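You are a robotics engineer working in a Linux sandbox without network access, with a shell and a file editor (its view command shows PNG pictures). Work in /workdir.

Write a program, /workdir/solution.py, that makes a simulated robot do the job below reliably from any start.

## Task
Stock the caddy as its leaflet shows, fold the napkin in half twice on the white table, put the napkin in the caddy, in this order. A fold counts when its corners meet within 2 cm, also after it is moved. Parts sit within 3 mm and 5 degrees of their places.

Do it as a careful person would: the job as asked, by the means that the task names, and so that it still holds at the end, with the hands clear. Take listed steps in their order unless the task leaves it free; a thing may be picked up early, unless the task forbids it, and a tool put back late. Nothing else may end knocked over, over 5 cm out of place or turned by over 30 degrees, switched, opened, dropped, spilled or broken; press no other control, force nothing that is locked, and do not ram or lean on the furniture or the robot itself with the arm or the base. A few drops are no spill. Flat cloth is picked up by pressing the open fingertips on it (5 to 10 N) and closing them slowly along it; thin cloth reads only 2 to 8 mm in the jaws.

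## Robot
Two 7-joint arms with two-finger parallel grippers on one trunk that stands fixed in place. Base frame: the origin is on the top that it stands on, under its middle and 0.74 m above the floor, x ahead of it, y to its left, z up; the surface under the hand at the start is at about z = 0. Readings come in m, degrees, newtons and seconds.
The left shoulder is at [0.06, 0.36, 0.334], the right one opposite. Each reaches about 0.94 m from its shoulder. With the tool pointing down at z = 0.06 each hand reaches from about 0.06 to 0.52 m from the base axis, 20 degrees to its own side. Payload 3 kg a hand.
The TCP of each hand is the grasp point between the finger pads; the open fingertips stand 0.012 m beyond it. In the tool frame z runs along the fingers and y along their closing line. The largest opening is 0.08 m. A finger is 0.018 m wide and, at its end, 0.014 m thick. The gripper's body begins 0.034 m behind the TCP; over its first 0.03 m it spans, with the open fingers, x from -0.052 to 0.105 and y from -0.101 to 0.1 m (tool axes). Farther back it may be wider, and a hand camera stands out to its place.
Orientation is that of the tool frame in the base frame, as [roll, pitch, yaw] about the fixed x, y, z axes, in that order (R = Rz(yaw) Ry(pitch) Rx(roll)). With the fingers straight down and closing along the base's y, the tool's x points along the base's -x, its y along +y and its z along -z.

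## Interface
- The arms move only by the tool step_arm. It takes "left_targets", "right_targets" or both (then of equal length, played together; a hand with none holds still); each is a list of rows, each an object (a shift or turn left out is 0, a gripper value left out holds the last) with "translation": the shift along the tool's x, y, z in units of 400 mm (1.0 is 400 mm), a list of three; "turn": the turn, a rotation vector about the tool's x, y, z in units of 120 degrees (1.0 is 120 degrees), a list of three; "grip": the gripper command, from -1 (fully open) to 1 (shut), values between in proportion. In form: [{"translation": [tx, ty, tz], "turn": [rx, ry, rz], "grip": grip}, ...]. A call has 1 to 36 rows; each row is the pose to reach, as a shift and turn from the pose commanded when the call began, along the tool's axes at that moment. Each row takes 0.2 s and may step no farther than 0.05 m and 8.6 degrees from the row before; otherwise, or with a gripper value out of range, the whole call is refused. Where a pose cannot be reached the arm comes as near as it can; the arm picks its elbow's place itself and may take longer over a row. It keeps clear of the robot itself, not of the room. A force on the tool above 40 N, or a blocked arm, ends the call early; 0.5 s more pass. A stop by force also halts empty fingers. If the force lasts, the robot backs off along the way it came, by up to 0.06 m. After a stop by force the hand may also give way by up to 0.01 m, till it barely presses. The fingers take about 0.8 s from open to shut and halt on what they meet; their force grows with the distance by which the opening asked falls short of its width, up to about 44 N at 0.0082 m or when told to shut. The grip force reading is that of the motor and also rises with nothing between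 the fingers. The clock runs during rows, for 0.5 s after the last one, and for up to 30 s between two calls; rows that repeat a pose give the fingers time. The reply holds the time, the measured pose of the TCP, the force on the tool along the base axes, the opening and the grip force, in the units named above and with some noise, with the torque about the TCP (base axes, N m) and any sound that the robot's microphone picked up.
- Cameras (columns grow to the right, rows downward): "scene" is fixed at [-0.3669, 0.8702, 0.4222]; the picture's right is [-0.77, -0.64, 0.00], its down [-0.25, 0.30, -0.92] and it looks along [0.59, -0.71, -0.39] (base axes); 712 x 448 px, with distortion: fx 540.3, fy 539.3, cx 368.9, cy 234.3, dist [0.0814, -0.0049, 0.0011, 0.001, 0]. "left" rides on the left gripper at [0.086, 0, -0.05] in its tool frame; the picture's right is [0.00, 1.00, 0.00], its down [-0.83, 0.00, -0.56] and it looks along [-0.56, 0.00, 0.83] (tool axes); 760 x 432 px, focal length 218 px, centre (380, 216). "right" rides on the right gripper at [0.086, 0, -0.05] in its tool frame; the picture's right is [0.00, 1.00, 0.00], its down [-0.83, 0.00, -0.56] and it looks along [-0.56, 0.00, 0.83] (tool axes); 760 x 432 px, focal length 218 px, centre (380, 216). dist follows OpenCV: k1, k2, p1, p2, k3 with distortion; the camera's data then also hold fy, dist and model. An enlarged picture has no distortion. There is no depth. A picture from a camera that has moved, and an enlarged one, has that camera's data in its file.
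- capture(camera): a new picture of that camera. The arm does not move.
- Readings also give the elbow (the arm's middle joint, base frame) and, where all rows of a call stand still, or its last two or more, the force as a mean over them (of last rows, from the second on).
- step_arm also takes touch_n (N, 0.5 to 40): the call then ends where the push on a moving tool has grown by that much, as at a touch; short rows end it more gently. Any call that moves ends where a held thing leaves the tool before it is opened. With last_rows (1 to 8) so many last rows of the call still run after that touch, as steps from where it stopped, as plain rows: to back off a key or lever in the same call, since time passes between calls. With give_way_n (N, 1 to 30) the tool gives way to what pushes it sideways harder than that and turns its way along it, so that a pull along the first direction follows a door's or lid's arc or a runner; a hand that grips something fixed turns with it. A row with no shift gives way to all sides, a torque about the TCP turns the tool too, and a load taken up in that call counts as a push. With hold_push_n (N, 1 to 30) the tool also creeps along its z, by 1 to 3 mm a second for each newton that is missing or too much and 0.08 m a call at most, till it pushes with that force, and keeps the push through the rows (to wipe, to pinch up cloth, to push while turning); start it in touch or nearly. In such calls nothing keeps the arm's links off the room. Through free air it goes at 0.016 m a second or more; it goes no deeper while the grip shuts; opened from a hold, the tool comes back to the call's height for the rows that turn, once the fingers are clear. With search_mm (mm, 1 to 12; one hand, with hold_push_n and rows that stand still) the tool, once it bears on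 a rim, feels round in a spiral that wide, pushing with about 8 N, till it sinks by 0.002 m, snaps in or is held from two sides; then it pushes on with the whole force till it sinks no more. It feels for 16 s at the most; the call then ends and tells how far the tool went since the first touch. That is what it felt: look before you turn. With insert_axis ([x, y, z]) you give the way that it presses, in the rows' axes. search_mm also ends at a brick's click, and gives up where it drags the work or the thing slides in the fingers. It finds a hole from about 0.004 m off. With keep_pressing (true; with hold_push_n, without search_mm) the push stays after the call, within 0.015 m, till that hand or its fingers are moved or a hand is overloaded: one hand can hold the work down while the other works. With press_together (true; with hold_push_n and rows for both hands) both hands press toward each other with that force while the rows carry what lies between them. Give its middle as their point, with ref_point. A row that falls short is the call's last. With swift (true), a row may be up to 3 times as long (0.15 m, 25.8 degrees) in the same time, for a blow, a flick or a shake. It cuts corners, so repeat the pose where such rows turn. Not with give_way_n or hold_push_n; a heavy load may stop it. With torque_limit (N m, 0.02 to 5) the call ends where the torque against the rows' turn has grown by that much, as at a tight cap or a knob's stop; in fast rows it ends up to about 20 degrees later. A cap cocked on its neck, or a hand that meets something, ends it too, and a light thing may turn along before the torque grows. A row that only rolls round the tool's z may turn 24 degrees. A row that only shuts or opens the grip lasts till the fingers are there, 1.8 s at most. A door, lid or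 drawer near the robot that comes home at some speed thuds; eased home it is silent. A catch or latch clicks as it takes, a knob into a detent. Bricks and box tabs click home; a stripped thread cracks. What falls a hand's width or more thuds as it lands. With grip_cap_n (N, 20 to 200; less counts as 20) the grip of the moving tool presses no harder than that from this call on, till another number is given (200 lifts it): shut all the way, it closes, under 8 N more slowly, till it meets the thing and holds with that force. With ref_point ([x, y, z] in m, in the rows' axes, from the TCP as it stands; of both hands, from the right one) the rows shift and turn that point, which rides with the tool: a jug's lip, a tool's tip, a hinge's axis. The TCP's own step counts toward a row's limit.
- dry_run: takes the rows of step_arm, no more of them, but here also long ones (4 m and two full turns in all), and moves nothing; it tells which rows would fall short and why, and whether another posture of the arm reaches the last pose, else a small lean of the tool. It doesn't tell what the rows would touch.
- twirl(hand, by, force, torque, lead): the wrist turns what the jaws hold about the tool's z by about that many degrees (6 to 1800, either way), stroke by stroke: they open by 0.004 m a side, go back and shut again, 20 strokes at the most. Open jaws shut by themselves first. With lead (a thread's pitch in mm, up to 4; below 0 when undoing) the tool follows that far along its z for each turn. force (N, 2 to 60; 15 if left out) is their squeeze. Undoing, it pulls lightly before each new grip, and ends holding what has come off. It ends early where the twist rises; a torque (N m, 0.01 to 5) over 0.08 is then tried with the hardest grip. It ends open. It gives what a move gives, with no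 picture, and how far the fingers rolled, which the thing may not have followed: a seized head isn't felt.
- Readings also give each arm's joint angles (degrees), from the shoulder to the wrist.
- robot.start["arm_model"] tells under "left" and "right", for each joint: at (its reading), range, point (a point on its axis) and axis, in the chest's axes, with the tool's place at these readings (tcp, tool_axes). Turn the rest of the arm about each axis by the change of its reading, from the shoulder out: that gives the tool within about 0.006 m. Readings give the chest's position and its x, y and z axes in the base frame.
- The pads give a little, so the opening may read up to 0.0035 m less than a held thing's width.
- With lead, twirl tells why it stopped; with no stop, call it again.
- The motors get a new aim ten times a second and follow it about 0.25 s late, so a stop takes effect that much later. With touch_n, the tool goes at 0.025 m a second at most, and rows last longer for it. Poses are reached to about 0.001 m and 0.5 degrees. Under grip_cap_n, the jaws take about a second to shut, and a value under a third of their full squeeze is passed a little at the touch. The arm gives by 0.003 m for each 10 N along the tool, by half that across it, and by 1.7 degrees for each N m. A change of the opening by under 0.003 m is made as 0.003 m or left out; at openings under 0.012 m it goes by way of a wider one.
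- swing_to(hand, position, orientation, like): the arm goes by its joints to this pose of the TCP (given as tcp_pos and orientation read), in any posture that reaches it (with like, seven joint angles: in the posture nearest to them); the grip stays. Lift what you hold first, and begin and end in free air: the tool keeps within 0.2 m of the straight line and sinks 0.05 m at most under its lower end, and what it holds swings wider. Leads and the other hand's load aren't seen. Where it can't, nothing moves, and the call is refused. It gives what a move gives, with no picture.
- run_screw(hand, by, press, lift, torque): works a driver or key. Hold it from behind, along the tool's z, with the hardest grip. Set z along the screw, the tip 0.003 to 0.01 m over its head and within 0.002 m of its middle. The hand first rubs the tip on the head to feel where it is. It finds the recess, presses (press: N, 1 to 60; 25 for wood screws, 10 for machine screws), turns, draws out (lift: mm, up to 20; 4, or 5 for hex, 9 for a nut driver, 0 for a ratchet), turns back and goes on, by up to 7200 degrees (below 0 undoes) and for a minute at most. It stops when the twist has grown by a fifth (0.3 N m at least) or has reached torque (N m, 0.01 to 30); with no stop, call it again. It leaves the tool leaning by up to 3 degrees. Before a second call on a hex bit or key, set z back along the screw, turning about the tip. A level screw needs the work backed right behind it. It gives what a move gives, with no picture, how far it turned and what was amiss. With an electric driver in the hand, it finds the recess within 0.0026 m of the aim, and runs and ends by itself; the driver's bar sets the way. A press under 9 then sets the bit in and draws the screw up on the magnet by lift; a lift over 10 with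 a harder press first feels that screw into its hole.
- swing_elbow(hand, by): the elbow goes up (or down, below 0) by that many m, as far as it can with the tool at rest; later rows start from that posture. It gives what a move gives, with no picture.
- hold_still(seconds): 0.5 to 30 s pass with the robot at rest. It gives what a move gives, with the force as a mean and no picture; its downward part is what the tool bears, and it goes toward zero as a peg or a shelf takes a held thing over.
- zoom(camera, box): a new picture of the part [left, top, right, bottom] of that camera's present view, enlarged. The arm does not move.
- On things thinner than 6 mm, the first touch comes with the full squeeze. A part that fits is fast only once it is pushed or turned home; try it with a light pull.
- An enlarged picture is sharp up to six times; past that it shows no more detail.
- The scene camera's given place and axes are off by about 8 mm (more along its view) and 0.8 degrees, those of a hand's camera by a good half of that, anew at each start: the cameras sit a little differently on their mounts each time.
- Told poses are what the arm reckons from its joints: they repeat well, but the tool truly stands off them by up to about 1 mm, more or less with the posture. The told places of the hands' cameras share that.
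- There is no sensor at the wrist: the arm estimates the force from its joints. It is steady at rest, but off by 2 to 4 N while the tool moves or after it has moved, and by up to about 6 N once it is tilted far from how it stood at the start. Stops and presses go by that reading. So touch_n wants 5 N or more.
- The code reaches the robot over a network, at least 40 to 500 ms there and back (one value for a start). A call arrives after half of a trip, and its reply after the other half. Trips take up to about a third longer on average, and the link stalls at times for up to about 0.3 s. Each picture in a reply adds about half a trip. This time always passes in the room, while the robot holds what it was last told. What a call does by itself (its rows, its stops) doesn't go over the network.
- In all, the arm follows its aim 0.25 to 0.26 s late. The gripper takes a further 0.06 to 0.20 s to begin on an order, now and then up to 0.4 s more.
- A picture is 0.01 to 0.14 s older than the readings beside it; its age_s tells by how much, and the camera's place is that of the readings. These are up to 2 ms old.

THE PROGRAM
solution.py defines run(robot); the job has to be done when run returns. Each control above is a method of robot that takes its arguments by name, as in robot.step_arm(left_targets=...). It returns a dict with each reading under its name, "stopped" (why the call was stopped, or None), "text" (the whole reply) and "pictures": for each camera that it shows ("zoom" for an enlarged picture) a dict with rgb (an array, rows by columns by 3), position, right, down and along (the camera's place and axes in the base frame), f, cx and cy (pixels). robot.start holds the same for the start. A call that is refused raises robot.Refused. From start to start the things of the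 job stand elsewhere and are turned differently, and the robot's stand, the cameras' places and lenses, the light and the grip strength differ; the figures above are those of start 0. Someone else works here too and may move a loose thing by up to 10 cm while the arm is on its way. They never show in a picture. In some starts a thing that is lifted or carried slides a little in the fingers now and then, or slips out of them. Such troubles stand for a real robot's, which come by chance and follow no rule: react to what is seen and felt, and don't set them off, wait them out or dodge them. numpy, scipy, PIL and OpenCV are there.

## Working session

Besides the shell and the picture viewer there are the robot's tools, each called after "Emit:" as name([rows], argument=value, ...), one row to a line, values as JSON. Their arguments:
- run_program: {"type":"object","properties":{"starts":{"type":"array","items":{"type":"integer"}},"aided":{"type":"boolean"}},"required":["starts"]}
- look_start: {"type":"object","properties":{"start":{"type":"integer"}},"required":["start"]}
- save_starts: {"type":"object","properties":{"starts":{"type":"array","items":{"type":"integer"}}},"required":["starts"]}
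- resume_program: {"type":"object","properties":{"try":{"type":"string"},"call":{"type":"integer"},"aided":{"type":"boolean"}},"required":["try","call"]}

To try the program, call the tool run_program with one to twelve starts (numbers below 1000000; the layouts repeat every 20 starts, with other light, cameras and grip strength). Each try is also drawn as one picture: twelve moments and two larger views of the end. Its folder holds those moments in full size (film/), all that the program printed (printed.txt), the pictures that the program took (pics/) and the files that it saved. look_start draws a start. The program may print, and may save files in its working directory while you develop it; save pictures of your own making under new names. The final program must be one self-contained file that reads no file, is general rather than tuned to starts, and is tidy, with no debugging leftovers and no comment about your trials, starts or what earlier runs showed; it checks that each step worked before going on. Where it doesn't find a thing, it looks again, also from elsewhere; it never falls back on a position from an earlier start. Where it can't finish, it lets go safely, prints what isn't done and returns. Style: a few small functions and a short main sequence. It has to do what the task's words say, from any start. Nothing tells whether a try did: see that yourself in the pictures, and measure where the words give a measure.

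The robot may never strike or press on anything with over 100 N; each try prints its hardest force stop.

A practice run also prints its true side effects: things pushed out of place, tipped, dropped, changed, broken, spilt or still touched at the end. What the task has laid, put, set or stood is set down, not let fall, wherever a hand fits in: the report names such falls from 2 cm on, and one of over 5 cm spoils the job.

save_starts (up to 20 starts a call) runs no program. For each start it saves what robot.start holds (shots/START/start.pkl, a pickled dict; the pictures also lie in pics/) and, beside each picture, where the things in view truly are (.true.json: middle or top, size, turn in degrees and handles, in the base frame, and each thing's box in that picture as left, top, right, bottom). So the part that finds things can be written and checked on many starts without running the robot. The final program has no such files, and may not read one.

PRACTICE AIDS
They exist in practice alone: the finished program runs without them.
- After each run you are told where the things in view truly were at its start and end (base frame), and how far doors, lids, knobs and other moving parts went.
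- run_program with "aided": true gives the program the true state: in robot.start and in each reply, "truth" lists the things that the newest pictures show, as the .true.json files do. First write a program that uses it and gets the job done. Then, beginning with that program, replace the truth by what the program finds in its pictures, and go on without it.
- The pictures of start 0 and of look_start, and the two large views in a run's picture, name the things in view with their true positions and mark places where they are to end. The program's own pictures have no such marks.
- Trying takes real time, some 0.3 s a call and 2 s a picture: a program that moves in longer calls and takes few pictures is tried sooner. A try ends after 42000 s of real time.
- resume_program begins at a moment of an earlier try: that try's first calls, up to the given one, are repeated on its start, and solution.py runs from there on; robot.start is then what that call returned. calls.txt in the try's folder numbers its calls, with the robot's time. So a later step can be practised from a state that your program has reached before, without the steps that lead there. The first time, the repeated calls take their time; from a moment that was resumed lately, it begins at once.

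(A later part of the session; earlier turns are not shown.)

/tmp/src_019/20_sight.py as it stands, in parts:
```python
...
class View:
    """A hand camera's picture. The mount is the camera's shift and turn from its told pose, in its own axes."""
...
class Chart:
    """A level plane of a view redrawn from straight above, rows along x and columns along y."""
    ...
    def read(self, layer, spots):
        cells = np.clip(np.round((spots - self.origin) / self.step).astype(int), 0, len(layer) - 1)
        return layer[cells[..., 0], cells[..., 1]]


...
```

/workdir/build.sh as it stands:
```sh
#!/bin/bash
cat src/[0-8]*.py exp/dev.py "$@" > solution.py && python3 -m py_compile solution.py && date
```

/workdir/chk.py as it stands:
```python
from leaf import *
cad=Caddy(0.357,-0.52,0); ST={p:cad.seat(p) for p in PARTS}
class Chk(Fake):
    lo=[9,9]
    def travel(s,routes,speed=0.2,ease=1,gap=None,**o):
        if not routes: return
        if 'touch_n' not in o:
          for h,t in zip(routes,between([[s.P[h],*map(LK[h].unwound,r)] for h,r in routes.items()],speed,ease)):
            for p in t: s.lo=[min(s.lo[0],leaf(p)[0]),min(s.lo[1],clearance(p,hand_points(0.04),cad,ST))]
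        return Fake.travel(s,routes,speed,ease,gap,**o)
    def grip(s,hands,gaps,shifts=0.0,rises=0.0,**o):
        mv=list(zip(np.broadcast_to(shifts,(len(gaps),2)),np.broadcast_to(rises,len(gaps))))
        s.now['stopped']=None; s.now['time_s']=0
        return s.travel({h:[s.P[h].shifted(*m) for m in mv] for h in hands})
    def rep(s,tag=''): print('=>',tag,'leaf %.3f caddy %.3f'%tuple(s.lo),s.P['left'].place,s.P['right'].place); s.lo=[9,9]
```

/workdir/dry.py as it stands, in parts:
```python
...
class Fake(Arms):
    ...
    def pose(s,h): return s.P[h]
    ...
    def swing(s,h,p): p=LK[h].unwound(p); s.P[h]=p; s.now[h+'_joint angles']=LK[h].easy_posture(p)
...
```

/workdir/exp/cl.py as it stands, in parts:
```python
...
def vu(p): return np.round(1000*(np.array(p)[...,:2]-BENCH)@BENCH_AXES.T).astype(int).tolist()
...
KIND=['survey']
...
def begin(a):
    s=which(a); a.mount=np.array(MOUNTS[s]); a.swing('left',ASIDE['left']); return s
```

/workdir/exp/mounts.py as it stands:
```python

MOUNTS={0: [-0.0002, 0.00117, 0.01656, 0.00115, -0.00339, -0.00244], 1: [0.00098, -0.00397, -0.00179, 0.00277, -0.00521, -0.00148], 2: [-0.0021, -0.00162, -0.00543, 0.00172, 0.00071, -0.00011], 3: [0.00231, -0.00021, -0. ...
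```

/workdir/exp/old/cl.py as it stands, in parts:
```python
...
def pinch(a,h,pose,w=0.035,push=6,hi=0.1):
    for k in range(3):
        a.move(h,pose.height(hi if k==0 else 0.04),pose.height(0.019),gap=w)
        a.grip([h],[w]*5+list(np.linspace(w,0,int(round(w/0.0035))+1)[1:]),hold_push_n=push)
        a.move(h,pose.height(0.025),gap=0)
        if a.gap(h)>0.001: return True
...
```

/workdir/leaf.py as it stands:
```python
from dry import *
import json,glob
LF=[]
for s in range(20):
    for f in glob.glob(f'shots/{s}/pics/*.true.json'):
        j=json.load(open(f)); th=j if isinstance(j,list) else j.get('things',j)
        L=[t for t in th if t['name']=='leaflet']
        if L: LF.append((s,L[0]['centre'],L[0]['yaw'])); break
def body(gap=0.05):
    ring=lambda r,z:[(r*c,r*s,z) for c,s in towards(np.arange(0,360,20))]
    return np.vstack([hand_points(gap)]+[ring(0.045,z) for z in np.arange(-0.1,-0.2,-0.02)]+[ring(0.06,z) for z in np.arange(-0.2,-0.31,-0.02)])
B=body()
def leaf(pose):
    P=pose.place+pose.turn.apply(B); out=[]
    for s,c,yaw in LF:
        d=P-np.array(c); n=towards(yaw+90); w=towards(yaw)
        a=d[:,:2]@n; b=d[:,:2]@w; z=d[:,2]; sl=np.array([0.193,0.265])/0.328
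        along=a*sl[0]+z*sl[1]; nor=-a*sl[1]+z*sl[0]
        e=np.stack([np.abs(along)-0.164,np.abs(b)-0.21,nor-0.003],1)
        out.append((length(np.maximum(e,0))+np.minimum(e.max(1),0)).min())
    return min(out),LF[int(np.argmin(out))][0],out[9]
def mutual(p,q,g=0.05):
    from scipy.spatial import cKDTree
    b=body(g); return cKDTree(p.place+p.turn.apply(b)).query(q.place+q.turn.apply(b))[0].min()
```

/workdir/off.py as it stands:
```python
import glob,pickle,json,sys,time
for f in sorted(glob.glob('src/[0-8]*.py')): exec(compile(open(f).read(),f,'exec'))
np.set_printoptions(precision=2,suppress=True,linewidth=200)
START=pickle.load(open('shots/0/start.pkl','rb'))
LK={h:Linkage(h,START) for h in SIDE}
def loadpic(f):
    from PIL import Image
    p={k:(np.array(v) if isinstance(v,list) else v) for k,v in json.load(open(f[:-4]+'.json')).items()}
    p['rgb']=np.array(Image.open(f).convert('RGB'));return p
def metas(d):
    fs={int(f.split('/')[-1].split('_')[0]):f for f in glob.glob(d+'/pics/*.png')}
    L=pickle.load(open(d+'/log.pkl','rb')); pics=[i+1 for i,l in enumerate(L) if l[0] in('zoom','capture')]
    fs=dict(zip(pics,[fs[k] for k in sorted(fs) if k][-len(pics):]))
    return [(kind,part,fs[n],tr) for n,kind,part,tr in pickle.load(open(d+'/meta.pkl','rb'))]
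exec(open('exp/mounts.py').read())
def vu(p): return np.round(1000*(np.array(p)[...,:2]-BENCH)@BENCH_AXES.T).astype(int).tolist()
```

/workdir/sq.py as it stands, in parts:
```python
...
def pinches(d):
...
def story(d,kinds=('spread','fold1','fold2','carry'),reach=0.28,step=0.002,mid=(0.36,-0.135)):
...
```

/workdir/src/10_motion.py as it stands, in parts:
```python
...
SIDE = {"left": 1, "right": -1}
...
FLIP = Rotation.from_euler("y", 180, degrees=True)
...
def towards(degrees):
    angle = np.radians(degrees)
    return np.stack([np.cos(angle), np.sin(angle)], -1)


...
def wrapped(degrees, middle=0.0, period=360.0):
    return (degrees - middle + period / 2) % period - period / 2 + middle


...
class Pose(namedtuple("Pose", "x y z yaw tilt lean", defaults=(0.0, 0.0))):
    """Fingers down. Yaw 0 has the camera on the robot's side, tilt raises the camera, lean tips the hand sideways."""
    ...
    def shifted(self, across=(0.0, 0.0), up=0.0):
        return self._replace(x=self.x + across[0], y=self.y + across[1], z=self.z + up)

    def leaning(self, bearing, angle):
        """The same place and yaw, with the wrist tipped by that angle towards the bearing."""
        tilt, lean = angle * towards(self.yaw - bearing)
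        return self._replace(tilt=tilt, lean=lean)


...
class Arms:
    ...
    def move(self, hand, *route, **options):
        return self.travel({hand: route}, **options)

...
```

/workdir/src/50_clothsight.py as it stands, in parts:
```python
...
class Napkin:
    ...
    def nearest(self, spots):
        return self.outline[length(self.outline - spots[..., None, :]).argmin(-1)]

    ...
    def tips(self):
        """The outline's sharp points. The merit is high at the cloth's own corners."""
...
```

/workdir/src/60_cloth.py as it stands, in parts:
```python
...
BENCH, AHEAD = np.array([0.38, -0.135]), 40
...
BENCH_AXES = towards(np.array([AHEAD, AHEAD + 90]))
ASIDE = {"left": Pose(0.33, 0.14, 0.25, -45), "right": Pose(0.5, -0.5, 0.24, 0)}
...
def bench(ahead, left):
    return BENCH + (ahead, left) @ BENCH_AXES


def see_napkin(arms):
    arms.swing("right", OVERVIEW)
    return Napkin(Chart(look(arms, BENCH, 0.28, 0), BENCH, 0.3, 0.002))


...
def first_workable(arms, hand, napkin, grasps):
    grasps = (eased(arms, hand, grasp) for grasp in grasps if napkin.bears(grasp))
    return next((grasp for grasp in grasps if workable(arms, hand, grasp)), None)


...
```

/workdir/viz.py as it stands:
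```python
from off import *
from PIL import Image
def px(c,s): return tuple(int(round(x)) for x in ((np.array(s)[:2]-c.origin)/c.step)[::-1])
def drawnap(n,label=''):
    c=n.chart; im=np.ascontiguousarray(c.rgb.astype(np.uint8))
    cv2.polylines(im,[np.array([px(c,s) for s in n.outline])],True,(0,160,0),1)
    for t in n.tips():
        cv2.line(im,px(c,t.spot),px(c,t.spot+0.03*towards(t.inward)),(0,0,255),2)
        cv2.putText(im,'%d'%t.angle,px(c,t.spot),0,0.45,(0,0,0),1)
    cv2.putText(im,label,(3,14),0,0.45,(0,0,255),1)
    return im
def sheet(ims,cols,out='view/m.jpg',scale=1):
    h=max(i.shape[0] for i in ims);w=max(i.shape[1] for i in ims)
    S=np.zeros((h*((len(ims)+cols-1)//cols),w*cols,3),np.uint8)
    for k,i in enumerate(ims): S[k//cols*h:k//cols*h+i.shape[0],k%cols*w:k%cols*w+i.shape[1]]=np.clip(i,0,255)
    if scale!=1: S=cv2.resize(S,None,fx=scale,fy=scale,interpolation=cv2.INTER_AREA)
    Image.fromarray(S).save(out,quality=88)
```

```bash
cd /workdir; cat sq.py show.py; rm -f view/m.jpg
```

```text
from viz import *
def seq(d,kinds=None,sel=slice(None),reach=0.3,step=0.002,mid=(0.38,-0.135)):
    ims=[]
    for k,p,f,tr in [m for m in metas(d) if m[0]!='survey' and (kinds is None or m[0] in kinds)][sel]:
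        v=View(loadpic(f),np.zeros(6)); c=Chart(v,mid,reach,0.002,step)
        im=np.ascontiguousarray(c.rgb.astype(np.uint8))
        for t in [t for t in tr or [] if t['name']=='napkin']:
            for i,q in enumerate(t['own_corners']):
                cv2.circle(im,px(c,q),3,(0,0,255),1); cv2.putText(im,str(i),px(c,q),0,0.45,(0,0,255),1)
        cv2.putText(im,d.split('_')[-1]+' '+f.split('/')[-1][:3]+' '+k,(3,12),0,0.4,(0,255,0),1); ims.append(im)
    return ims
def drawg(im,c,g,col):
    if g is None: return
    a,b=towards(g.yaw+90)*0.03,towards(g.yaw+180)*0.025
    cv2.line(im,px(c,g.spot-a),px(c,g.spot+a),col,5); cv2.line(im,px(c,g.spot),px(c,g.spot+b),col,2)
def napof(d,i,s=None):
    k,p,f,tr=[m for m in metas(d) if m[0]!='survey'][i]
    return Napkin(Chart(View(loadpic(f),np.array(MOUNTS.get(int(d.split('start')[1]),[0]*6),float)),BENCH,0.3,0.002))
def pinches(d):
    L=pickle.load(open(d+'/log.pkl','rb')); out=[]
    for i,(n,kw,now) in enumerate(L):
        if n=='step_arm' and kw.get('hold_push_n')==8:
            b=L[i-1][2]
            for h in SIDE:
                if h+'_targets' in kw:
                    yaw=(Rotation.from_euler('xyz',b[h+'_orientation'],degrees=True)*FLIP).as_euler('xyz',degrees=True)[2]
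                    out.append((i,h,Pose(*b[h+'_tcp_pos'],yaw),now[h+'_finger_gap']))
    return out
def story(d,kinds=('spread','fold1','fold2','carry'),reach=0.28,step=0.002,mid=(0.36,-0.135)):
    M=[m for m in pickle.load(open(d+'/meta.pkl','rb'))]; ms=[(a[0],)+b for a,b in zip(M,metas(d)) if b[0] in kinds]; P=pinches(d); ims=[]
    for j,(n,k,p,f,tr) in enumerate(ms):
        c=Chart(View(loadpic(f),np.array(MOUNTS.get(int(d.split('start')[1]),[0]*6),float)),mid,reach,0.002,step)
        im=np.ascontiguousarray(c.rgb.astype(np.uint8)); nx=ms[j+1][0] if j+1<len(ms) else 1e9
        for i,h,g,gap in P:
            if n<=i<nx:
                a=towards(g.yaw+90)*0.03; cv2.line(im,px(c,g.spot-a),px(c,g.spot+a),(0,200,0) if gap>0.0011 else (0,0,0),3)
        for t in [t for t in tr or [] if t['name']=='napkin']:
            for i,q in enumerate(t['own_corners']):
                cv2.circle(im,px(c,q),3,(0,0,255),-1); cv2.putText(im,str(i),px(c,q),0,0.55,(0,0,255),2)
        cv2.putText(im,d.split('start')[-1]+' '+k,(3,16),0,0.6,(0,0,0),2); ims.append(im)
    return ims
from sq import *
def show(ds,sc=0.7):
  ims=[]
  for d in ds:
    for k,p,f,tr in metas(d):
        if k in('fold1','fold2','carry','nudge'):
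            c=Chart(View(loadpic(f),np.array(MOUNTS.get(int(d.split('start')[1]),[0.]*6))),(0.39,-0.16),0.2,0.004,0.00107); im=np.ascontiguousarray(c.rgb.astype(np.uint8))
            for i,q in enumerate([t for t in tr if t['name']=='napkin'][0]['own_corners']): cv2.circle(im,px(c,q),3,(0,0,255),-1)
        
        else: im=cv2.resize(loadpic(f)['rgb'][0:376,192:568],(376,376),interpolation=cv2.INTER_CUBIC)
        cv2.putText(im,d[5:8]+' '+k,(3,20),0,0.7,(0,255,0),2); ims.append(im)
  sheet(ims,6 if len(ims)>10 else 5,scale=sc)
```

```bash
cd /workdir && rm -f view/m.jpg; python3 - <<'EOF'
from sq import *
ims=[]
for s in (1,12,13):
    d=f'runs/038_start{s}'
    for k,p,f,tr in metas(d):
        if k in('fold1','fold2'):
            c=Chart(View(loadpic(f),np.array(MOUNTS.get(s,[0.]*6))),(0.39,-0.16),0.2,0.004,0.00107); im=np.ascontiguousarray(c.rgb.astype(np.uint8))
            for i,q in enumerate([t for t in tr if t['name']=='napkin'][0]['own_corners']): cv2.circle(im,px(c,q),3,(0,0,255),-1); cv2.putText(im,str(i),px(c,q),0,0.55,(0,0,255),2)
        elif k in('pinch2','both','hang2'): im=cv2.resize(loadpic(f)['rgb'][0:432,164:596],(374,374),interpolation=cv2.INTER_CUBIC)
        else: continue
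        n=[t for t in tr if t['name']=='napkin']
        if n: c_=np.array(n[0]['own_corners']); print(s,k,vu(c_),np.round(1000*c_[:,2]),n[0]['top_z'])
        cv2.putText(im,f'{s} '+k,(3,20),0,0.7,(0,255,0),2); ims.append(im)
sheet(ims,5,scale=0.8)
EOF
```

```text
1 fold1 [[75, -188], [76, 141], [70, 150], [74, -180]] [2. 3. 1. 1.] 0.017
1 pinch2 [[78, -169], [79, 118], [75, 127], [75, -165]] [2. 3. 1. 1.] 0.026
1 both [[73, -168], [78, 118], [73, 126], [73, -165]] [2. 3. 1. 1.] 0.025
1 hang2 [[75, 7], [81, 16], [-3, 63], [-115, -45]] [35. 43.  1.  1.] 0.203
1 fold2 [[78, 26], [77, 28], [-19, 84], [-146, 16]] [1. 2. 1. 1.] 0.029
12 fold1 [[68, -184], [79, 147], [70, 150], [71, -181]] [1. 2. 1. 1.] 0.016
12 pinch2 [[68, -168], [74, 127], [64, 140], [64, -176]] [2. 2. 1. 1.] 0.021
12 both [[42, -166], [50, 129], [38, 138], [38, -178]] [2. 2. 1. 1.] 0.03
12 hang2 [[57, 0], [62, 20], [-3, 37], [-4, -20]] [39. 36.  1.  1.] 0.208
12 fold2 [[58, 23], [66, 28], [-17, 37], [-29, 11]] [1. 2. 1. 2.] 0.026
13 fold1 [[71, -192], [75, 141], [72, 147], [76, -181]] [1. 1. 8. 3.] 0.015
13 pinch2 [[61, -186], [67, 133], [71, 127], [71, -166]] [ 1.  1. 10.  3.] 0.025
13 both [[61, -186], [67, 133], [71, 128], [71, -166]] [ 1.  1. 11.  3.] 0.023
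13 hang2 [[23, -36], [29, 28], [86, 14], [82, -19]] [ 1.  1. 36. 40.] 0.202
13 fold2 [[13, 27], [8, 59], [90, 25], [93, 5]] [1. 1. 2. 1.] 0.027
```

View /workdir/view/m.jpg

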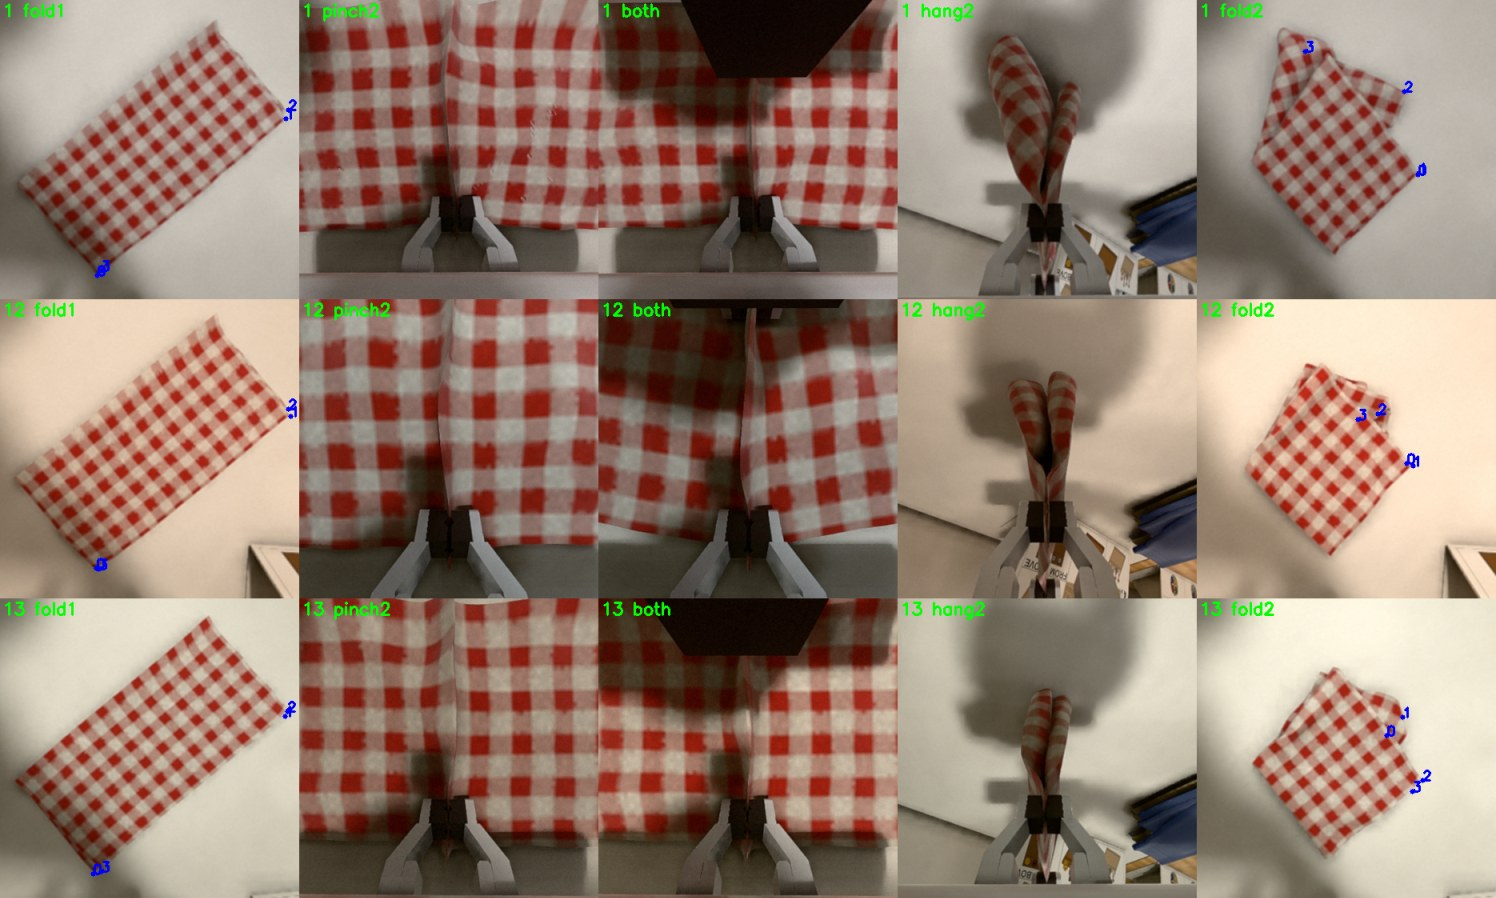

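```bash
cd /workdir && python3 - <<'EOF'
from sq import *
for d in sorted(glob.glob('runs/03[2-8]*')):
    try: M=metas(d)
    except Exception as e: print(d,e); continue
    ks=[m[0] for m in M]
    if int(d[5:8])>=34 and 'pinch2' not in ks: continue
    print(d)
    for k,p,f,tr in M:
        if k in ('survey','spread','hang1'): continue
        n=[t for t in tr or [] if t['name']=='napkin']
        if n:
            c=np.array(n[0]['own_corners']); print('  ',k,vu(c),np.round(1000*c[:,2]).astype(int),n[0]['top_z'])
EOF
```

```text
runs/032_start9
   fold1 [[-24, -201], [-16, -189], [-20, 141], [-23, 131]] [1 1 1 1] 0.013
   p0.05/22 [[-37, -181], [-24, -175], [-35, 115], [-37, 105]] [1 1 1 1] 0.023
   shut [[-39, -177], [-24, -175], [-34, 118], [-36, 108]] [1 1 1 1] 0.026
   flat [[-31, -183], [-18, -179], [-20, 150], [-22, 142]] [1 1 1 1] 0.015
   p0.05/12 [[-44, -164], [-31, -162], [-36, 125], [-36, 116]] [1 1 1 1] 0.024
   shut [[-45, -164], [-31, -160], [-36, 127], [-36, 118]] [1 1 1 1] 0.021
   flat [[-36, -176], [-25, -172], [-23, 152], [-22, 146]] [1 1 1 2] 0.014
   p0.06/22 [[-46, -159], [-35, -155], [-35, 130], [-34, 123]] [1 1 1 2] 0.019
   shut [[-51, -154], [-36, -152], [-45, 119], [-45, 112]] [1 1 1 1] 0.026
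   flat [[-35, -180], [-20, -176], [-23, 153], [-24, 147]] [1 1 1 1] 0.016
   p0.06/12 [[-45, -161], [-31, -158], [-36, 130], [-35, 123]] [1 1 1 2] 0.018
   shut [[-48, -160], [-32, -157], [-36, 130], [-34, 93]] [1 1 1 1] 0.029
   flat [[-40, -175], [-25, -171], [-22, 156], [-33, 121]] [1 1 1 1] 0.021
runs/033_start9
   fold1 [[-24, -201], [-16, -189], [-20, 141], [-23, 131]] [1 1 1 1] 0.013
   shut [[-41, -177], [-27, -173], [-36, 116], [-38, 106]] [1 1 1 1] 0.021
   up [[-63, -145], [-48, -145], [-53, 94], [-52, 81]] [1 1 1 1] 0.08
   up [[-34, -21], [-43, -15], [-63, 11], [-31, 29]] [43 41 48 59] 0.2
runs/035_start10
   fold1 [[-28, -193], [87, -171], [89, 159], [-11, 136]] [1 1 1 1] 0.017
   pinch2 [[-28, -193], [116, -151], [105, 135], [-10, 135]] [1 1 1 1] 0.022
   both [[-31, -191], [114, -150], [91, 133], [-24, 125]] [1 1 1 1] 0.024
   hang2 [[-117, -52], [80, 0], [61, -2], [-102, 17]] [ 1 37 35 14] 0.201
   laid2 [[-125, -15], [89, 47], [68, 59], [-94, 55]] [1 2 1 1] 0.039
   fold2 [[-125, -15], [89, 47], [68, 59], [-93, 54]] [1 2 1 1] 0.038
runs/035_start4
   fold1 [[74, -182], [37, 136], [61, 150], [78, -172]] [1 1 1 1] 0.023
   pinch2 [[90, -162], [57, 119], [82, 129], [93, -149]] [1 1 1 1] 0.023
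   both [[87, -162], [57, 119], [82, 129], [90, -150]] [1 1 1 1] 0.026
runs/035_start5
   fold1 [[75, -196], [73, 138], [77, 146], [78, -181]] [1 1 1 5] 0.016
   pinch2 [[93, -176], [91, 115], [98, 119], [94, -157]] [1 1 1 5] 0.022
   both [[91, -177], [86, 116], [91, 121], [93, -158]] [1 1 1 5] 0.021
   hang2 [[99, -8], [84, -4], [97, 23], [86, -30]] [33 39 41 54] 0.199
   laid2 [[84, 56], [72, 56], [83, 60], [55, -4]] [ 1  1 11  3] 0.03
   fold2 [[83, 56], [70, 56], [85, 56], [55, -4]] [1 1 8 2] 0.025
   pinch3 [[85, 58], [73, 57], [84, 53], [57, -2]] [1 1 4 2] 0.032
   gate [[-34, -127], [-40, -115], [-44, -125], [-100, -130]] [1 1 4 1] 0.076
   carry [[-32, -127], [-37, -115], [-37, -130], [-98, -129]] [1 1 3 1] 0.032
runs/035_start8
   fold1 [[76, -191], [73, 138], [71, 150], [70, -181]] [6 5 1 3] 0.015
   pinch2 [[94, -169], [91, 117], [87, 135], [80, -169]] [1 4 1 2] 0.025
   both [[94, -169], [91, 117], [87, 135], [80, -169]] [1 4 1 2] 0.025
runs/036_start4 [Errno 2] No such file or directory: 'runs/036_start4/meta.pkl'
runs/037_start4
   fold1 [[72, -187], [56, 133], [70, 145], [76, -176]] [1 1 1 2] 0.024
   pinch2 [[68, -173], [62, 115], [76, 126], [68, -160]] [1 1 1 2] 0.04
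   both [[57, -173], [54, 114], [67, 127], [58, -160]] [1 1 1 2] 0.036
   hang2 [[18, -24], [0, -4], [-10, 53], [20, -18]] [ 1  9 16 17] 0.216
   laid2 [[28, 58], [20, 59], [-16, 67], [36, 30]] [1 2 3 1] 0.041
   fold2 [[28, 59], [21, 59], [-16, 63], [36, 30]] [1 2 5 1] 0.034
runs/038_start1
   fold1 [[75, -188], [76, 141], [70, 150], [74, -180]] [2 3 1 1] 0.017
   pinch2 [[78, -169], [79, 118], [75, 127], [75, -165]] [2 3 1 1] 0.026
   both [[73, -168], [78, 118], [73, 126], [73, -165]] [2 3 1 1] 0.025
   hang2 [[75, 7], [81, 16], [-3, 63], [-115, -45]] [35 43  1  1] 0.203
   fold2 [[78, 26], [77, 28], [-19, 84], [-146, 16]] [1 2 1 1] 0.029
runs/038_start12
   fold1 [[68, -184], [79, 147], [70, 150], [71, -181]] [1 2 1 1] 0.016
   pinch2 [[68, -168], [74, 127], [64, 140], [64, -176]] [2 2 1 1] 0.021
   both [[42, -166], [50, 129], [38, 138], [38, -178]] [2 2 1 1] 0.03
   hang2 [[57, 0], [62, 20], [-3, 37], [-4, -20]] [39 36  1  1] 0.208
   fold2 [[58, 23], [66, 28], [-17, 37], [-29, 11]] [1 2 1 2] 0.026
runs/038_start13
   fold1 [[71, -192], [75, 141], [72, 147], [76, -181]] [1 1 8 3] 0.015
   pinch2 [[61, -186], [67, 133], [71, 127], [71, -166]] [ 1  1 10  3] 0.025
   both [[61, -186], [67, 133], [71, 128], [71, -166]] [ 1  1 11  3] 0.023
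   hang2 [[23, -36], [29, 28], [86, 14], [82, -19]] [ 1  1 36 40] 0.202
   fold2 [[13, 27], [8, 59], [90, 25], [93, 5]] [1 1 2 1] 0.027
```

```bash
cd /workdir && cat > lg.py <<'EOF'
from off import *
def lg(d,t0,t1):
    L=pickle.load(open(d+'/log.pkl','rb'))
    for i,(n,kw,now) in enumerate(L):
        if t0<=now['time_s']<=t1:
            hs=[h for h in SIDE if h+'_targets' in kw or kw.get('hand')==h]
            s=''
            for h in hs:
                lean,tilt,yaw=(Rotation.from_euler('xyz',now[h+'_orientation'],degrees=True)*FLIP).as_euler('xyz',degrees=True)
                s+=f" {h[0]} {vu(now[h+'_tcp_pos'])} z{1000*now[h+'_tcp_pos'][2]:.1f} y{yaw:.0f} t{tilt:.0f} F{np.round(now[h+'_ft_force']).astype(int)} g{1000*now[h+'_finger_gap']:.1f}/{now[h+'_grasp_force']}"
            print(i+1,now['time_s'],n[:5],s,{k:v for k,v in kw.items() if k in('hold_push_n','touch_n')} or '',(now['stopped'] or '')[:60] if n=='step_arm' else '')
EOF
python3 - <<'EOF'
from lg import *
lg('runs/038_start1',178,222); print(); lg('runs/038_start12',352,385); print(); lg('runs/038_start9',80,110)
EOF
```

```text
83 179.1 step_  r [-63, -19] z17.2 y40 t26 F[0 2 2] g11.4/1.4 {'hold_push_n': 8} stopped in row 15 (right hand): the held thing left the tool
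84 185.5 step_  r [-63, -19] z18.3 y40 t26 F[ 0  1 -1] g4.8/4.8  
85 186.9 step_  r [-64, -19] z21.5 y40 t26 F[-1  0 -3] g30.0/0.0  
86 189.9 step_  r [-66, -219] z168.4 y40 t0 F[-1  1  0] g48.9/0.0  
87 192.4 swing  l [59, -20] z130.0 y40 t33 F[0 0 1] g80.1/0.1  
88 193.7 step_  l [60, -21] z45.0 y40 t33 F[-2  0  0] g48.9/0.0  
89 194.6 step_  l [58, -19] z22.2 y39 t33 F[-2  1 -1] g48.9/0.0  
90 200.4 step_  l [59, -21] z16.7 y39 t33 F[-2 -1 15] g12.6/2.7 {'hold_push_n': 14} 
91 206.9 step_  l [59, -20] z17.4 y39 t33 F[-1 -1  2] g4.5/2.3  
92 206.9 captu   
93 210.4 step_  r [-77, -19] z29.8 y40 t0 F[2 1 0] g48.9/0.0  
94 211.4 step_  r [-65, -19] z17.3 y40 t0 F[ 1  1 -1] g48.9/0.1  
95 214.3 step_  r [-65, -19] z17.7 y40 t0 F[1 1 0] g2.1/21.6  
96 214.3 captu   
97 216.9 step_  l [70, 5] z198.9 y40 t33 F[-1 -1 -2] g2.1/23.8 r [-54, 6] z197.5 y40 t-0 F[-1  1 -2] g1.8/21.9  
98 216.9 captu   
99 219.2 step_  l [69, 120] z199.6 y40 t33 F[ 0 -2 -2] g2.1/24.6 r [-53, 120] z195.9 y40 t-0 F[ 1 -1 -1] g1.8/21.6  

209 352.7 step_  r [-67, -19] z44.9 y39 t26 F[1 1 0] g49.0/0.1  
210 353.6 step_  r [-67, -20] z22.0 y39 t26 F[1 0 0] g49.0/0.0  
211 357.4 step_  r [-66, -20] z16.5 y39 t26 F[1 1 7] g12.9/3.1 {'hold_push_n': 8} 
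212 359.6 step_  r [-66, -20] z19.5 y39 t27 F[0 1 2] g2.0/25.0  
213 360.9 step_  r [-66, -20] z22.8 y39 t27 F[ 1  0 -1] g29.9/0.0  
214 363.3 step_  r [-70, -220] z167.9 y39 t0 F[-1  0  0] g49.0/0.0  
215 365.8 swing  l [57, -22] z129.7 y39 t33 F[0 0 1] g80.1/0.1  
216 367.0 step_  l [57, -21] z45.5 y39 t33 F[ 0 -1  0] g49.0/0.1  
217 367.8 step_  l [58, -21] z22.3 y39 t33 F[ 0 -1  2] g49.0/0.2  
218 372.5 step_  l [58, -23] z17.6 y39 t33 F[-1 -1  1] g11.7/0.2 {'hold_push_n': 14} stopped in row 15 (left hand): the held thing left the tool;
219 374.3 step_  l [58, -23] z18.1 y39 t33 F[-1 -1  0] g2.0/25.0  
220 374.3 captu   
221 376.9 step_  r [-79, -20] z29.3 y39 t0 F[ 0 -1  1] g49.0/0.0  
222 378.0 step_  r [-67, -20] z17.2 y39 t-0 F[ 0 -1  0] g49.0/0.1  
223 380.6 step_  r [-66, -20] z17.7 y39 t-0 F[1 0 2] g2.6/24.6  
224 380.6 captu   
225 383.1 step_  l [72, 5] z200.6 y40 t33 F[ 0 -1 -2] g2.0/24.9 r [-54, 6] z196.9 y40 t-0 F[ 0 -1 -1] g2.6/24.7  
226 383.1 captu   

35 82.2 step_  l [10, -165] z474.8 y-50 t-25 F[ 1  0 -1] g2.0/42.5  
36 87.6 step_  l [136, 270] z71.2 y-70 t0 F[1 2 0] g2.0/41.8  
37 90.3 swing  r [51, -141] z289.6 y0 t30 F[-2  2  1] g79.9/0.0  
38 90.3 zoom   
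39 93.4 swing  r [-35, 46] z130.0 y39 t18 F[-1  2  1] g79.9/0.0  
40 94.7 step_  r [-35, 46] z44.4 y39 t19 F[0 0 1] g48.8/0.1  
41 95.5 step_  r [-35, 46] z21.3 y39 t18 F[-2  0  0] g48.8/0.0  
42 97.5 step_  r [-34, 46] z16.0 y39 t18 F[-1  1  6] g44.0/0.1 {'hold_push_n': 8} stopped in row 6 (right hand): the force on the tool passed 
43 99.2 step_  l [65, 186] z59.5 y-70 t0 F[1 1 0] g2.0/41.7  
44 100.6 step_  l [66, 186] z64.4 y-70 t0 F[ 1  0 -1] g39.8/0.1  
45 101.4 step_  r [-34, 46] z49.7 y39 t18 F[-1  2  0] g44.0/0.0  
46 103.1 step_  l [66, 187] z149.7 y-70 t0 F[0 1 0] g79.9/0.1 r [-35, 46] z150.2 y39 t18 F[-1  1  0] g79.9/0.0  
```

```bash
cd /workdir; rm -f view/m.jpg; python3 - <<'EOF'
from sq import *
ims=story('runs/038_start5')+story('runs/038_start9')+story('runs/038_start1')[:4]+story('runs/038_start1')[8:]
print(len(ims))
sheet(ims,8,scale=0.7)
L=pickle.load(open('runs/038_start9/log.pkl','rb')); print(L[41][2]['right_joint angles'])
EOF
```

```text
30
[26.7, 20.5, 12.7, 149.6, -8.9, 28.4, 9.0]
```

View /workdir/view/m.jpg

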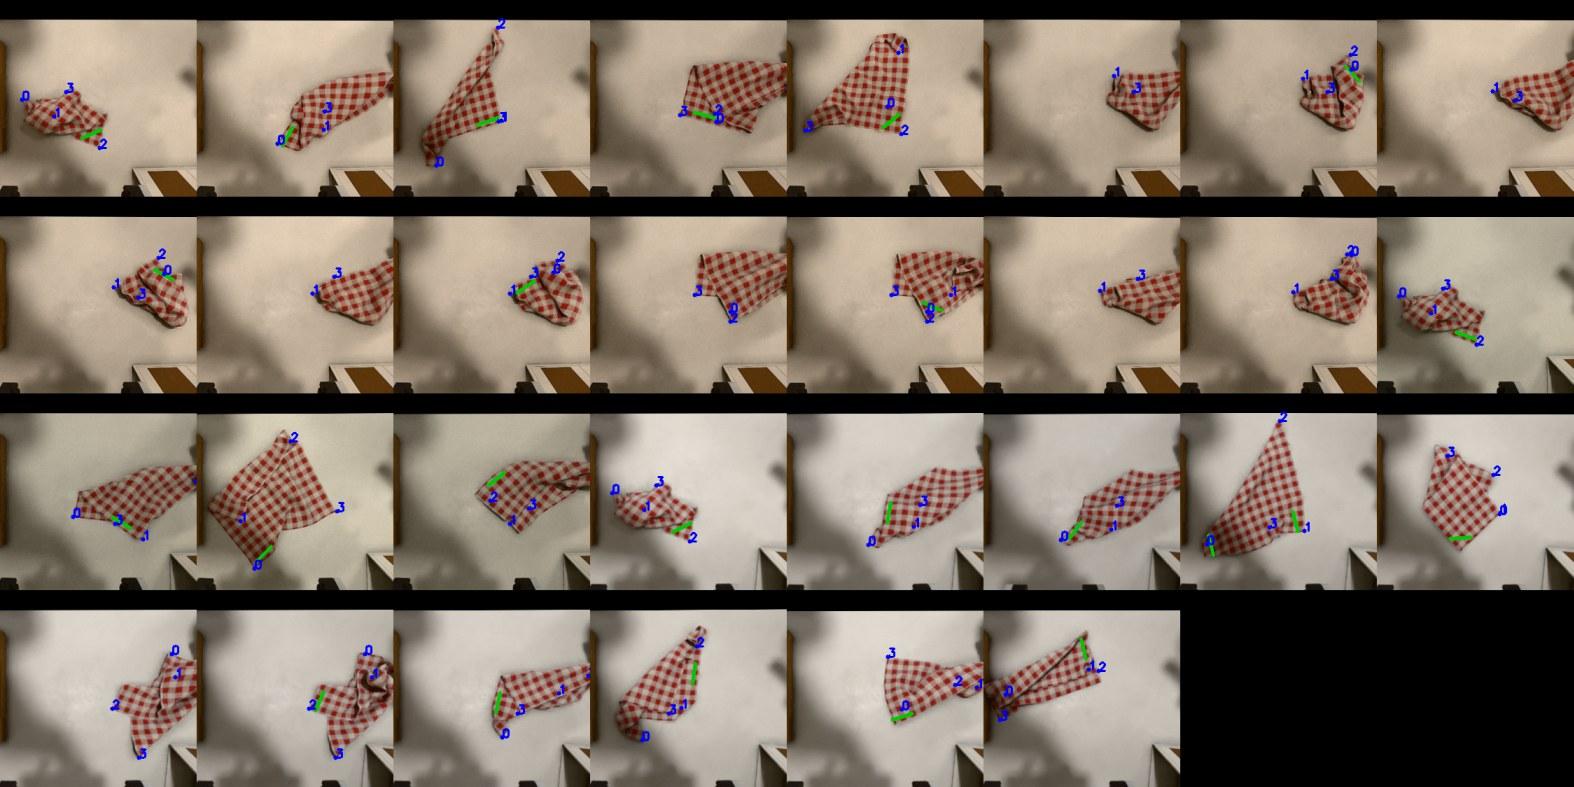

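```bash
cd /workdir && rm -f view/m.jpg; python3 - <<'EOF'
from sq import *
ims=[]
for d in sorted(glob.glob('runs/035*')+glob.glob('runs/038_start1[23]')+glob.glob('runs/021*')):
    try: s=story(d,reach=0.26)
    except Exception as e: print(d,e); continue
    P=pinches(d)
    print(d,[(h[0],vu(g.spot),round(g.yaw),gap) for i,h,g,gap in P[:3]])
    ims+=s[1:3]
sheet(ims,8,scale=0.75)
EOF
```

```text
runs/021_start0 [('l', [51, -66], -155, 0.002), ('r', [103, -58], -153, 0.0018)]
runs/021_start1 [('l', [51, -68], -154, 0.0024), ('r', [97, -73], -159, 0.0024), ('l', [69, 34], -66, 0.0021)]
runs/021_start10 [('l', [49, -68], -154, 0.002), ('r', [58, -45], 97, 0.0022), ('l', [97, 94], -59, 0.002)]
runs/021_start11 [('l', [51, -67], -154, 0.002), ('r', [33, -28], 102, 0.0032)]
runs/021_start2 [('l', [51, -66], -155, 0.0022), ('r', [47, -52], 103, 0.0032), ('l', [-91, 129], -103, 0.0025)]
runs/021_start3 [('l', [50, -68], -155, 0.0023), ('r', [53, -33], 94, 0.0039)]
runs/021_start4 [('l', [51, -67], -155, 0.0021), ('r', [95, -50], -168, 0.0025), ('l', [84, 50], -82, 0.0021)]
runs/021_start5 [('l', [51, -67], -155, 0.0022), ('r', [102, -35], 98, 0.0041), ('l', [62, -35], -178, 0.002)]
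runs/021_start6 [('l', [51, -68], -155, 0.0022), ('r', [86, -62], 75, 0.0022), ('l', [-98, 112], -75, 0.0027)]
runs/021_start7 [('l', [50, -67], -154, 0.0021), ('r', [36, -43], 105, 0.0044), ('l', [15, -170], 132, 0.0021)]
runs/021_start8 [('l', [50, -67], -155, 0.0021), ('r', [59, -38], 102, 0.0028), ('l', [-92, 126], -101, 0.0024)]
runs/021_start9 [('l', [51, -67], -154, 0.002), ('r', [19, -43], 72, 0.0088), ('l', [61, 102], -48, 0.002)]
runs/035_start1 [('l', [51, -68], -155, 0.0126), ('r', [18, 38], 99, 0.0123), ('r', [53, -7], 57, 0.0123)]
runs/035_start10 [('l', [55, -81], -16, 0.0127), ('r', [-3, 17], -14, 0.0123), ('l', [77, 29], -71, 0.0125)]
runs/035_start4 [('l', [51, -66], -154, 0.0126), ('r', [36, 15], 72, 0.013), ('l', [124, 75], -55, 0.0126)]
runs/035_start5 [('l', [51, -67], -155, 0.0117), ('r', [74, -65], -18, 0.0124), ('l', [-68, 142], -88, 0.0119)]
runs/035_start8 [('l', [51, -67], -155, 0.0119), ('r', [48, 14], 62, 0.0119), ('l', [87, -33], -76, 0.0126)]
runs/035_start9 [('l', [51, -65], -153, 0.0125), ('r', [112, 2], 19, 0.0121), ('l', [3, -111], -9, 0.0125)]
runs/038_start12 [('l', [50, -68], -155, 0.0128), ('r', [16, 30], 82, 0.0129), ('l', [86, 102], -55, 0.0121)]
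runs/038_start13 [('l', [50, -65], -154, 0.0113), ('r', [98, -24], 27, 0.0125), ('l', [69, -20], -54, 0.0115)]
```

View /workdir/view/m.jpg

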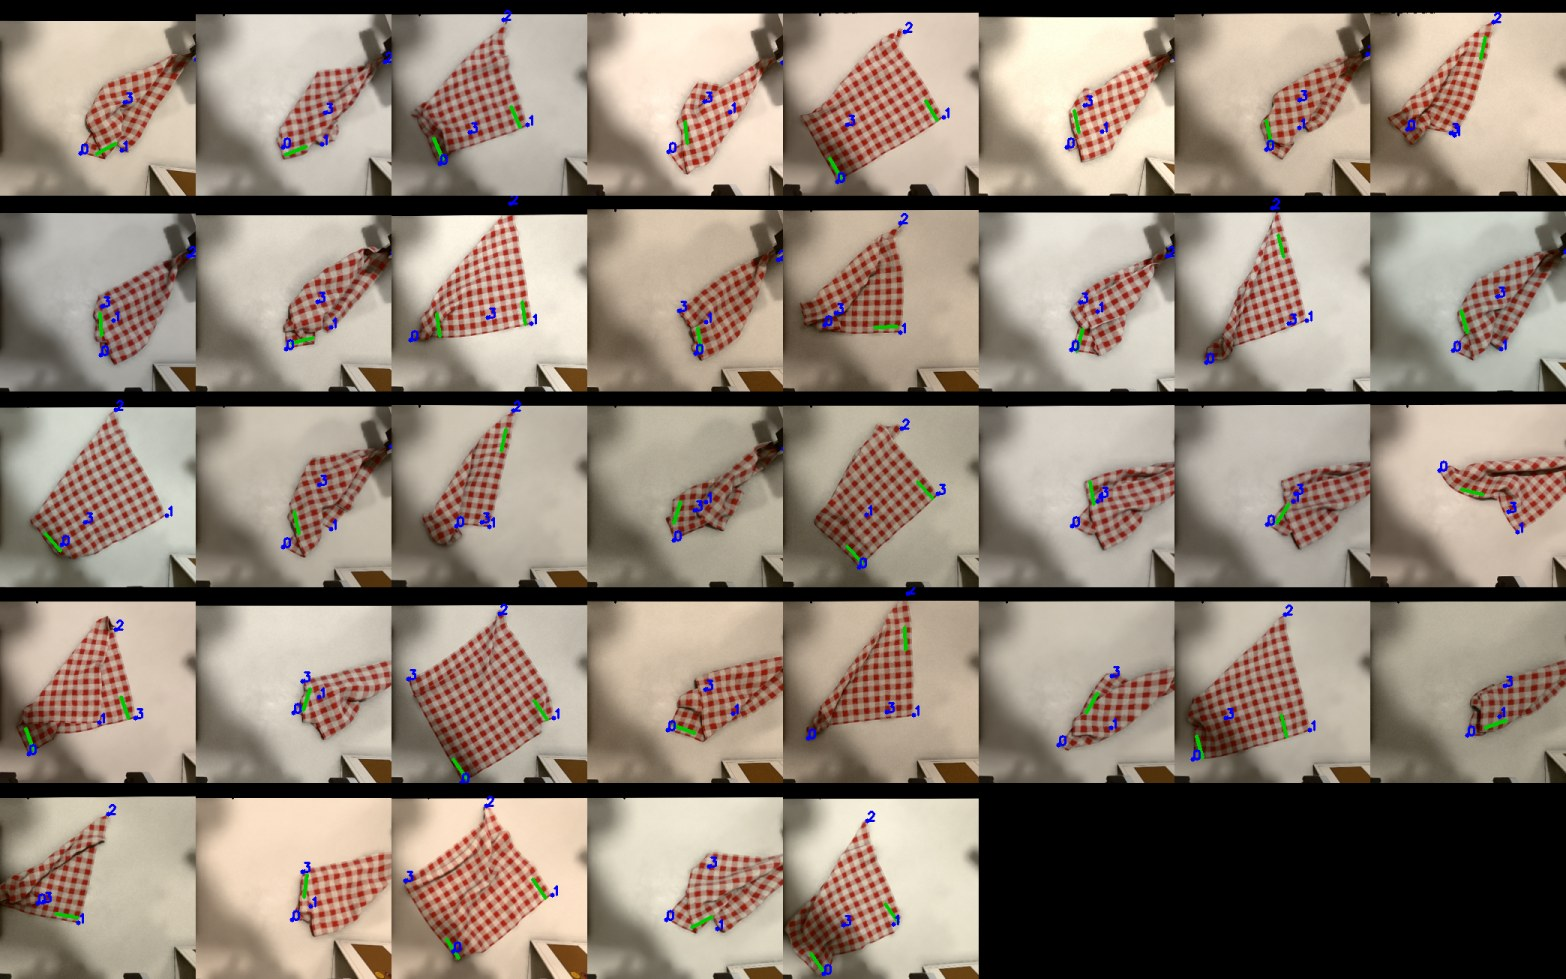

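```bash
cd /workdir; cat exp/mounts.py | cut -c1-200; python3 -c "
exec(open('exp/mounts.py').read()); print(sorted(MOUNTS))"
cat > exp/e21.py <<'EOF'
def main(a):
    global CAP
    CAP=175
    s=begin(a); KIND[0]='spread'
    n=see_napkin(a)
    c,off=[(1,0.042),(-1,0.042),(1,0.065),(-1,0.065),(1,0.042),(-1,0.05)][s%6]
    tip=max(n.tips(),key=lambda t:t.merit)
    inward=tip.inward+45*c; along=tip.inward-45*c
    gs=[Pose(*(n.nearest(tip.spot+o*towards(along))+0.015*towards(inward)),0,wrapped(inward,-60,180)) for o in (off,off-0.005,off+0.005,off-0.01,0.04)]
    g=first_workable(a,'left',n,gs) or gs[0]
    print('c',c,off,'tip',vu(tip.spot),round(tip.inward),'g',vu(g.spot),round(g.yaw))
    a.swing('right',ASIDE['right']); pinch(a,{'left':g})
    for psi in np.roll([0,90,-90,45,-45,180,135,-135],-(s//2)):
        yaw=wrapped(130+psi*c+g.yaw-inward,-92)
        if abs(yaw+92)>150: yaw=np.clip(yaw,-240,55)
        far = Pose(*bench(0.01, -0.165), 0.475, yaw).leaning(AHEAD + 90, 25)
        print('psi',psi,round(yaw))
        try:
            a.move("left", a.pose("left").shifted(up=0.12), far.shifted(0.015 * BENCH_AXES[1]))
            a.move("left", far, speed=0.01)
            a.move("left", Pose(*bench(0.115, 0.22), 0.09, yaw), Pose(*bench(0.135, 0.27), 0.07, yaw), speed=0.14)
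        except Trouble: continue
        n=see_napkin(a); print('tips',[(vu(t.spot),round(t.merit,2)) for t in n.tips() if t.merit>0.1])
        a.swing('right',ASIDE['right'])
EOF
./build.sh exp/mounts.py exp/cl.py exp/e21.py
python3 - <<'EOF'
from chk import *
for yaw in (-240,-230,-185,-140,-95,-50,-5,40,55):
    a=Chk(); a.swing('right',ASIDE['right']); a.swing('left',Pose(*bench(0.05,-0.08),0.02,-19))
    far = Pose(*bench(0.01, -0.165), 0.475, yaw).leaning(AHEAD + 90, 25)
    a.move("left", a.pose("left").shifted(up=0.12), far.shifted(0.015 * BENCH_AXES[1])); a.move('left',far)
    a.move("left", Pose(*bench(0.115, 0.22), 0.09, yaw), Pose(*bench(0.135, 0.27), 0.07, yaw), speed=0.14); a.rep(yaw)
EOF
```

```text
MOUNTS={0: [-0.0002, 0.00117, 0.01656, 0.00115, -0.00339, -0.00244], 1: [0.00098, -0.00397, -0.00179, 0.00277, -0.00521, -0.00148], 2: [-0.0021, -0.00162, -0.00543, 0.00172, 0.00071, -0.00011], 3: [0.
[0, 1, 2, 3, 4, 5, 6, 7, 8, 9, 10, 11]
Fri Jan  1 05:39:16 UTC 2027
l34/-13 l35/-14 l5/-5 => -240 leaf 0.065 caddy 0.131 [0.31 0.16 0.07] [ 0.5  -0.5   0.24]
l43/-13 l43/-14 l5/-5 => -230 leaf 0.065 caddy 0.131 [0.31 0.16 0.07] [ 0.5  -0.5   0.24]
l57/-13 l70/-14 l5/-5 => -185 leaf 0.065 caddy 0.131 [0.31 0.16 0.07] [ 0.5  -0.5   0.24]
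l57/-14 l70/-15 l5/-5 => -140 leaf 0.065 caddy 0.131 [0.31 0.16 0.07] [ 0.5  -0.5   0.24]
l57/-14 l70/-15 l5/-5 => -95 leaf 0.065 caddy 0.131 [0.31 0.16 0.07] [ 0.5  -0.5   0.24]
l57/-14 l70/-16 l5/-5 => -50 leaf 0.065 caddy 0.131 [0.31 0.16 0.07] [ 0.5  -0.5   0.24]
l57/-15 l70/-16 l5/-5 => -5 leaf 0.065 caddy 0.131 [0.31 0.16 0.07] [ 0.5  -0.5   0.24]
l24/-15 l25/-16 l5/-5 => 40 leaf 0.065 caddy 0.131 [0.31 0.16 0.07] [ 0.5  -0.5   0.24]
l8/-15 l9/-17 l5/-5 => 55 leaf 0.065 caddy 0.131 [0.31 0.16 0.07] [ 0.5  -0.5   0.24]
```

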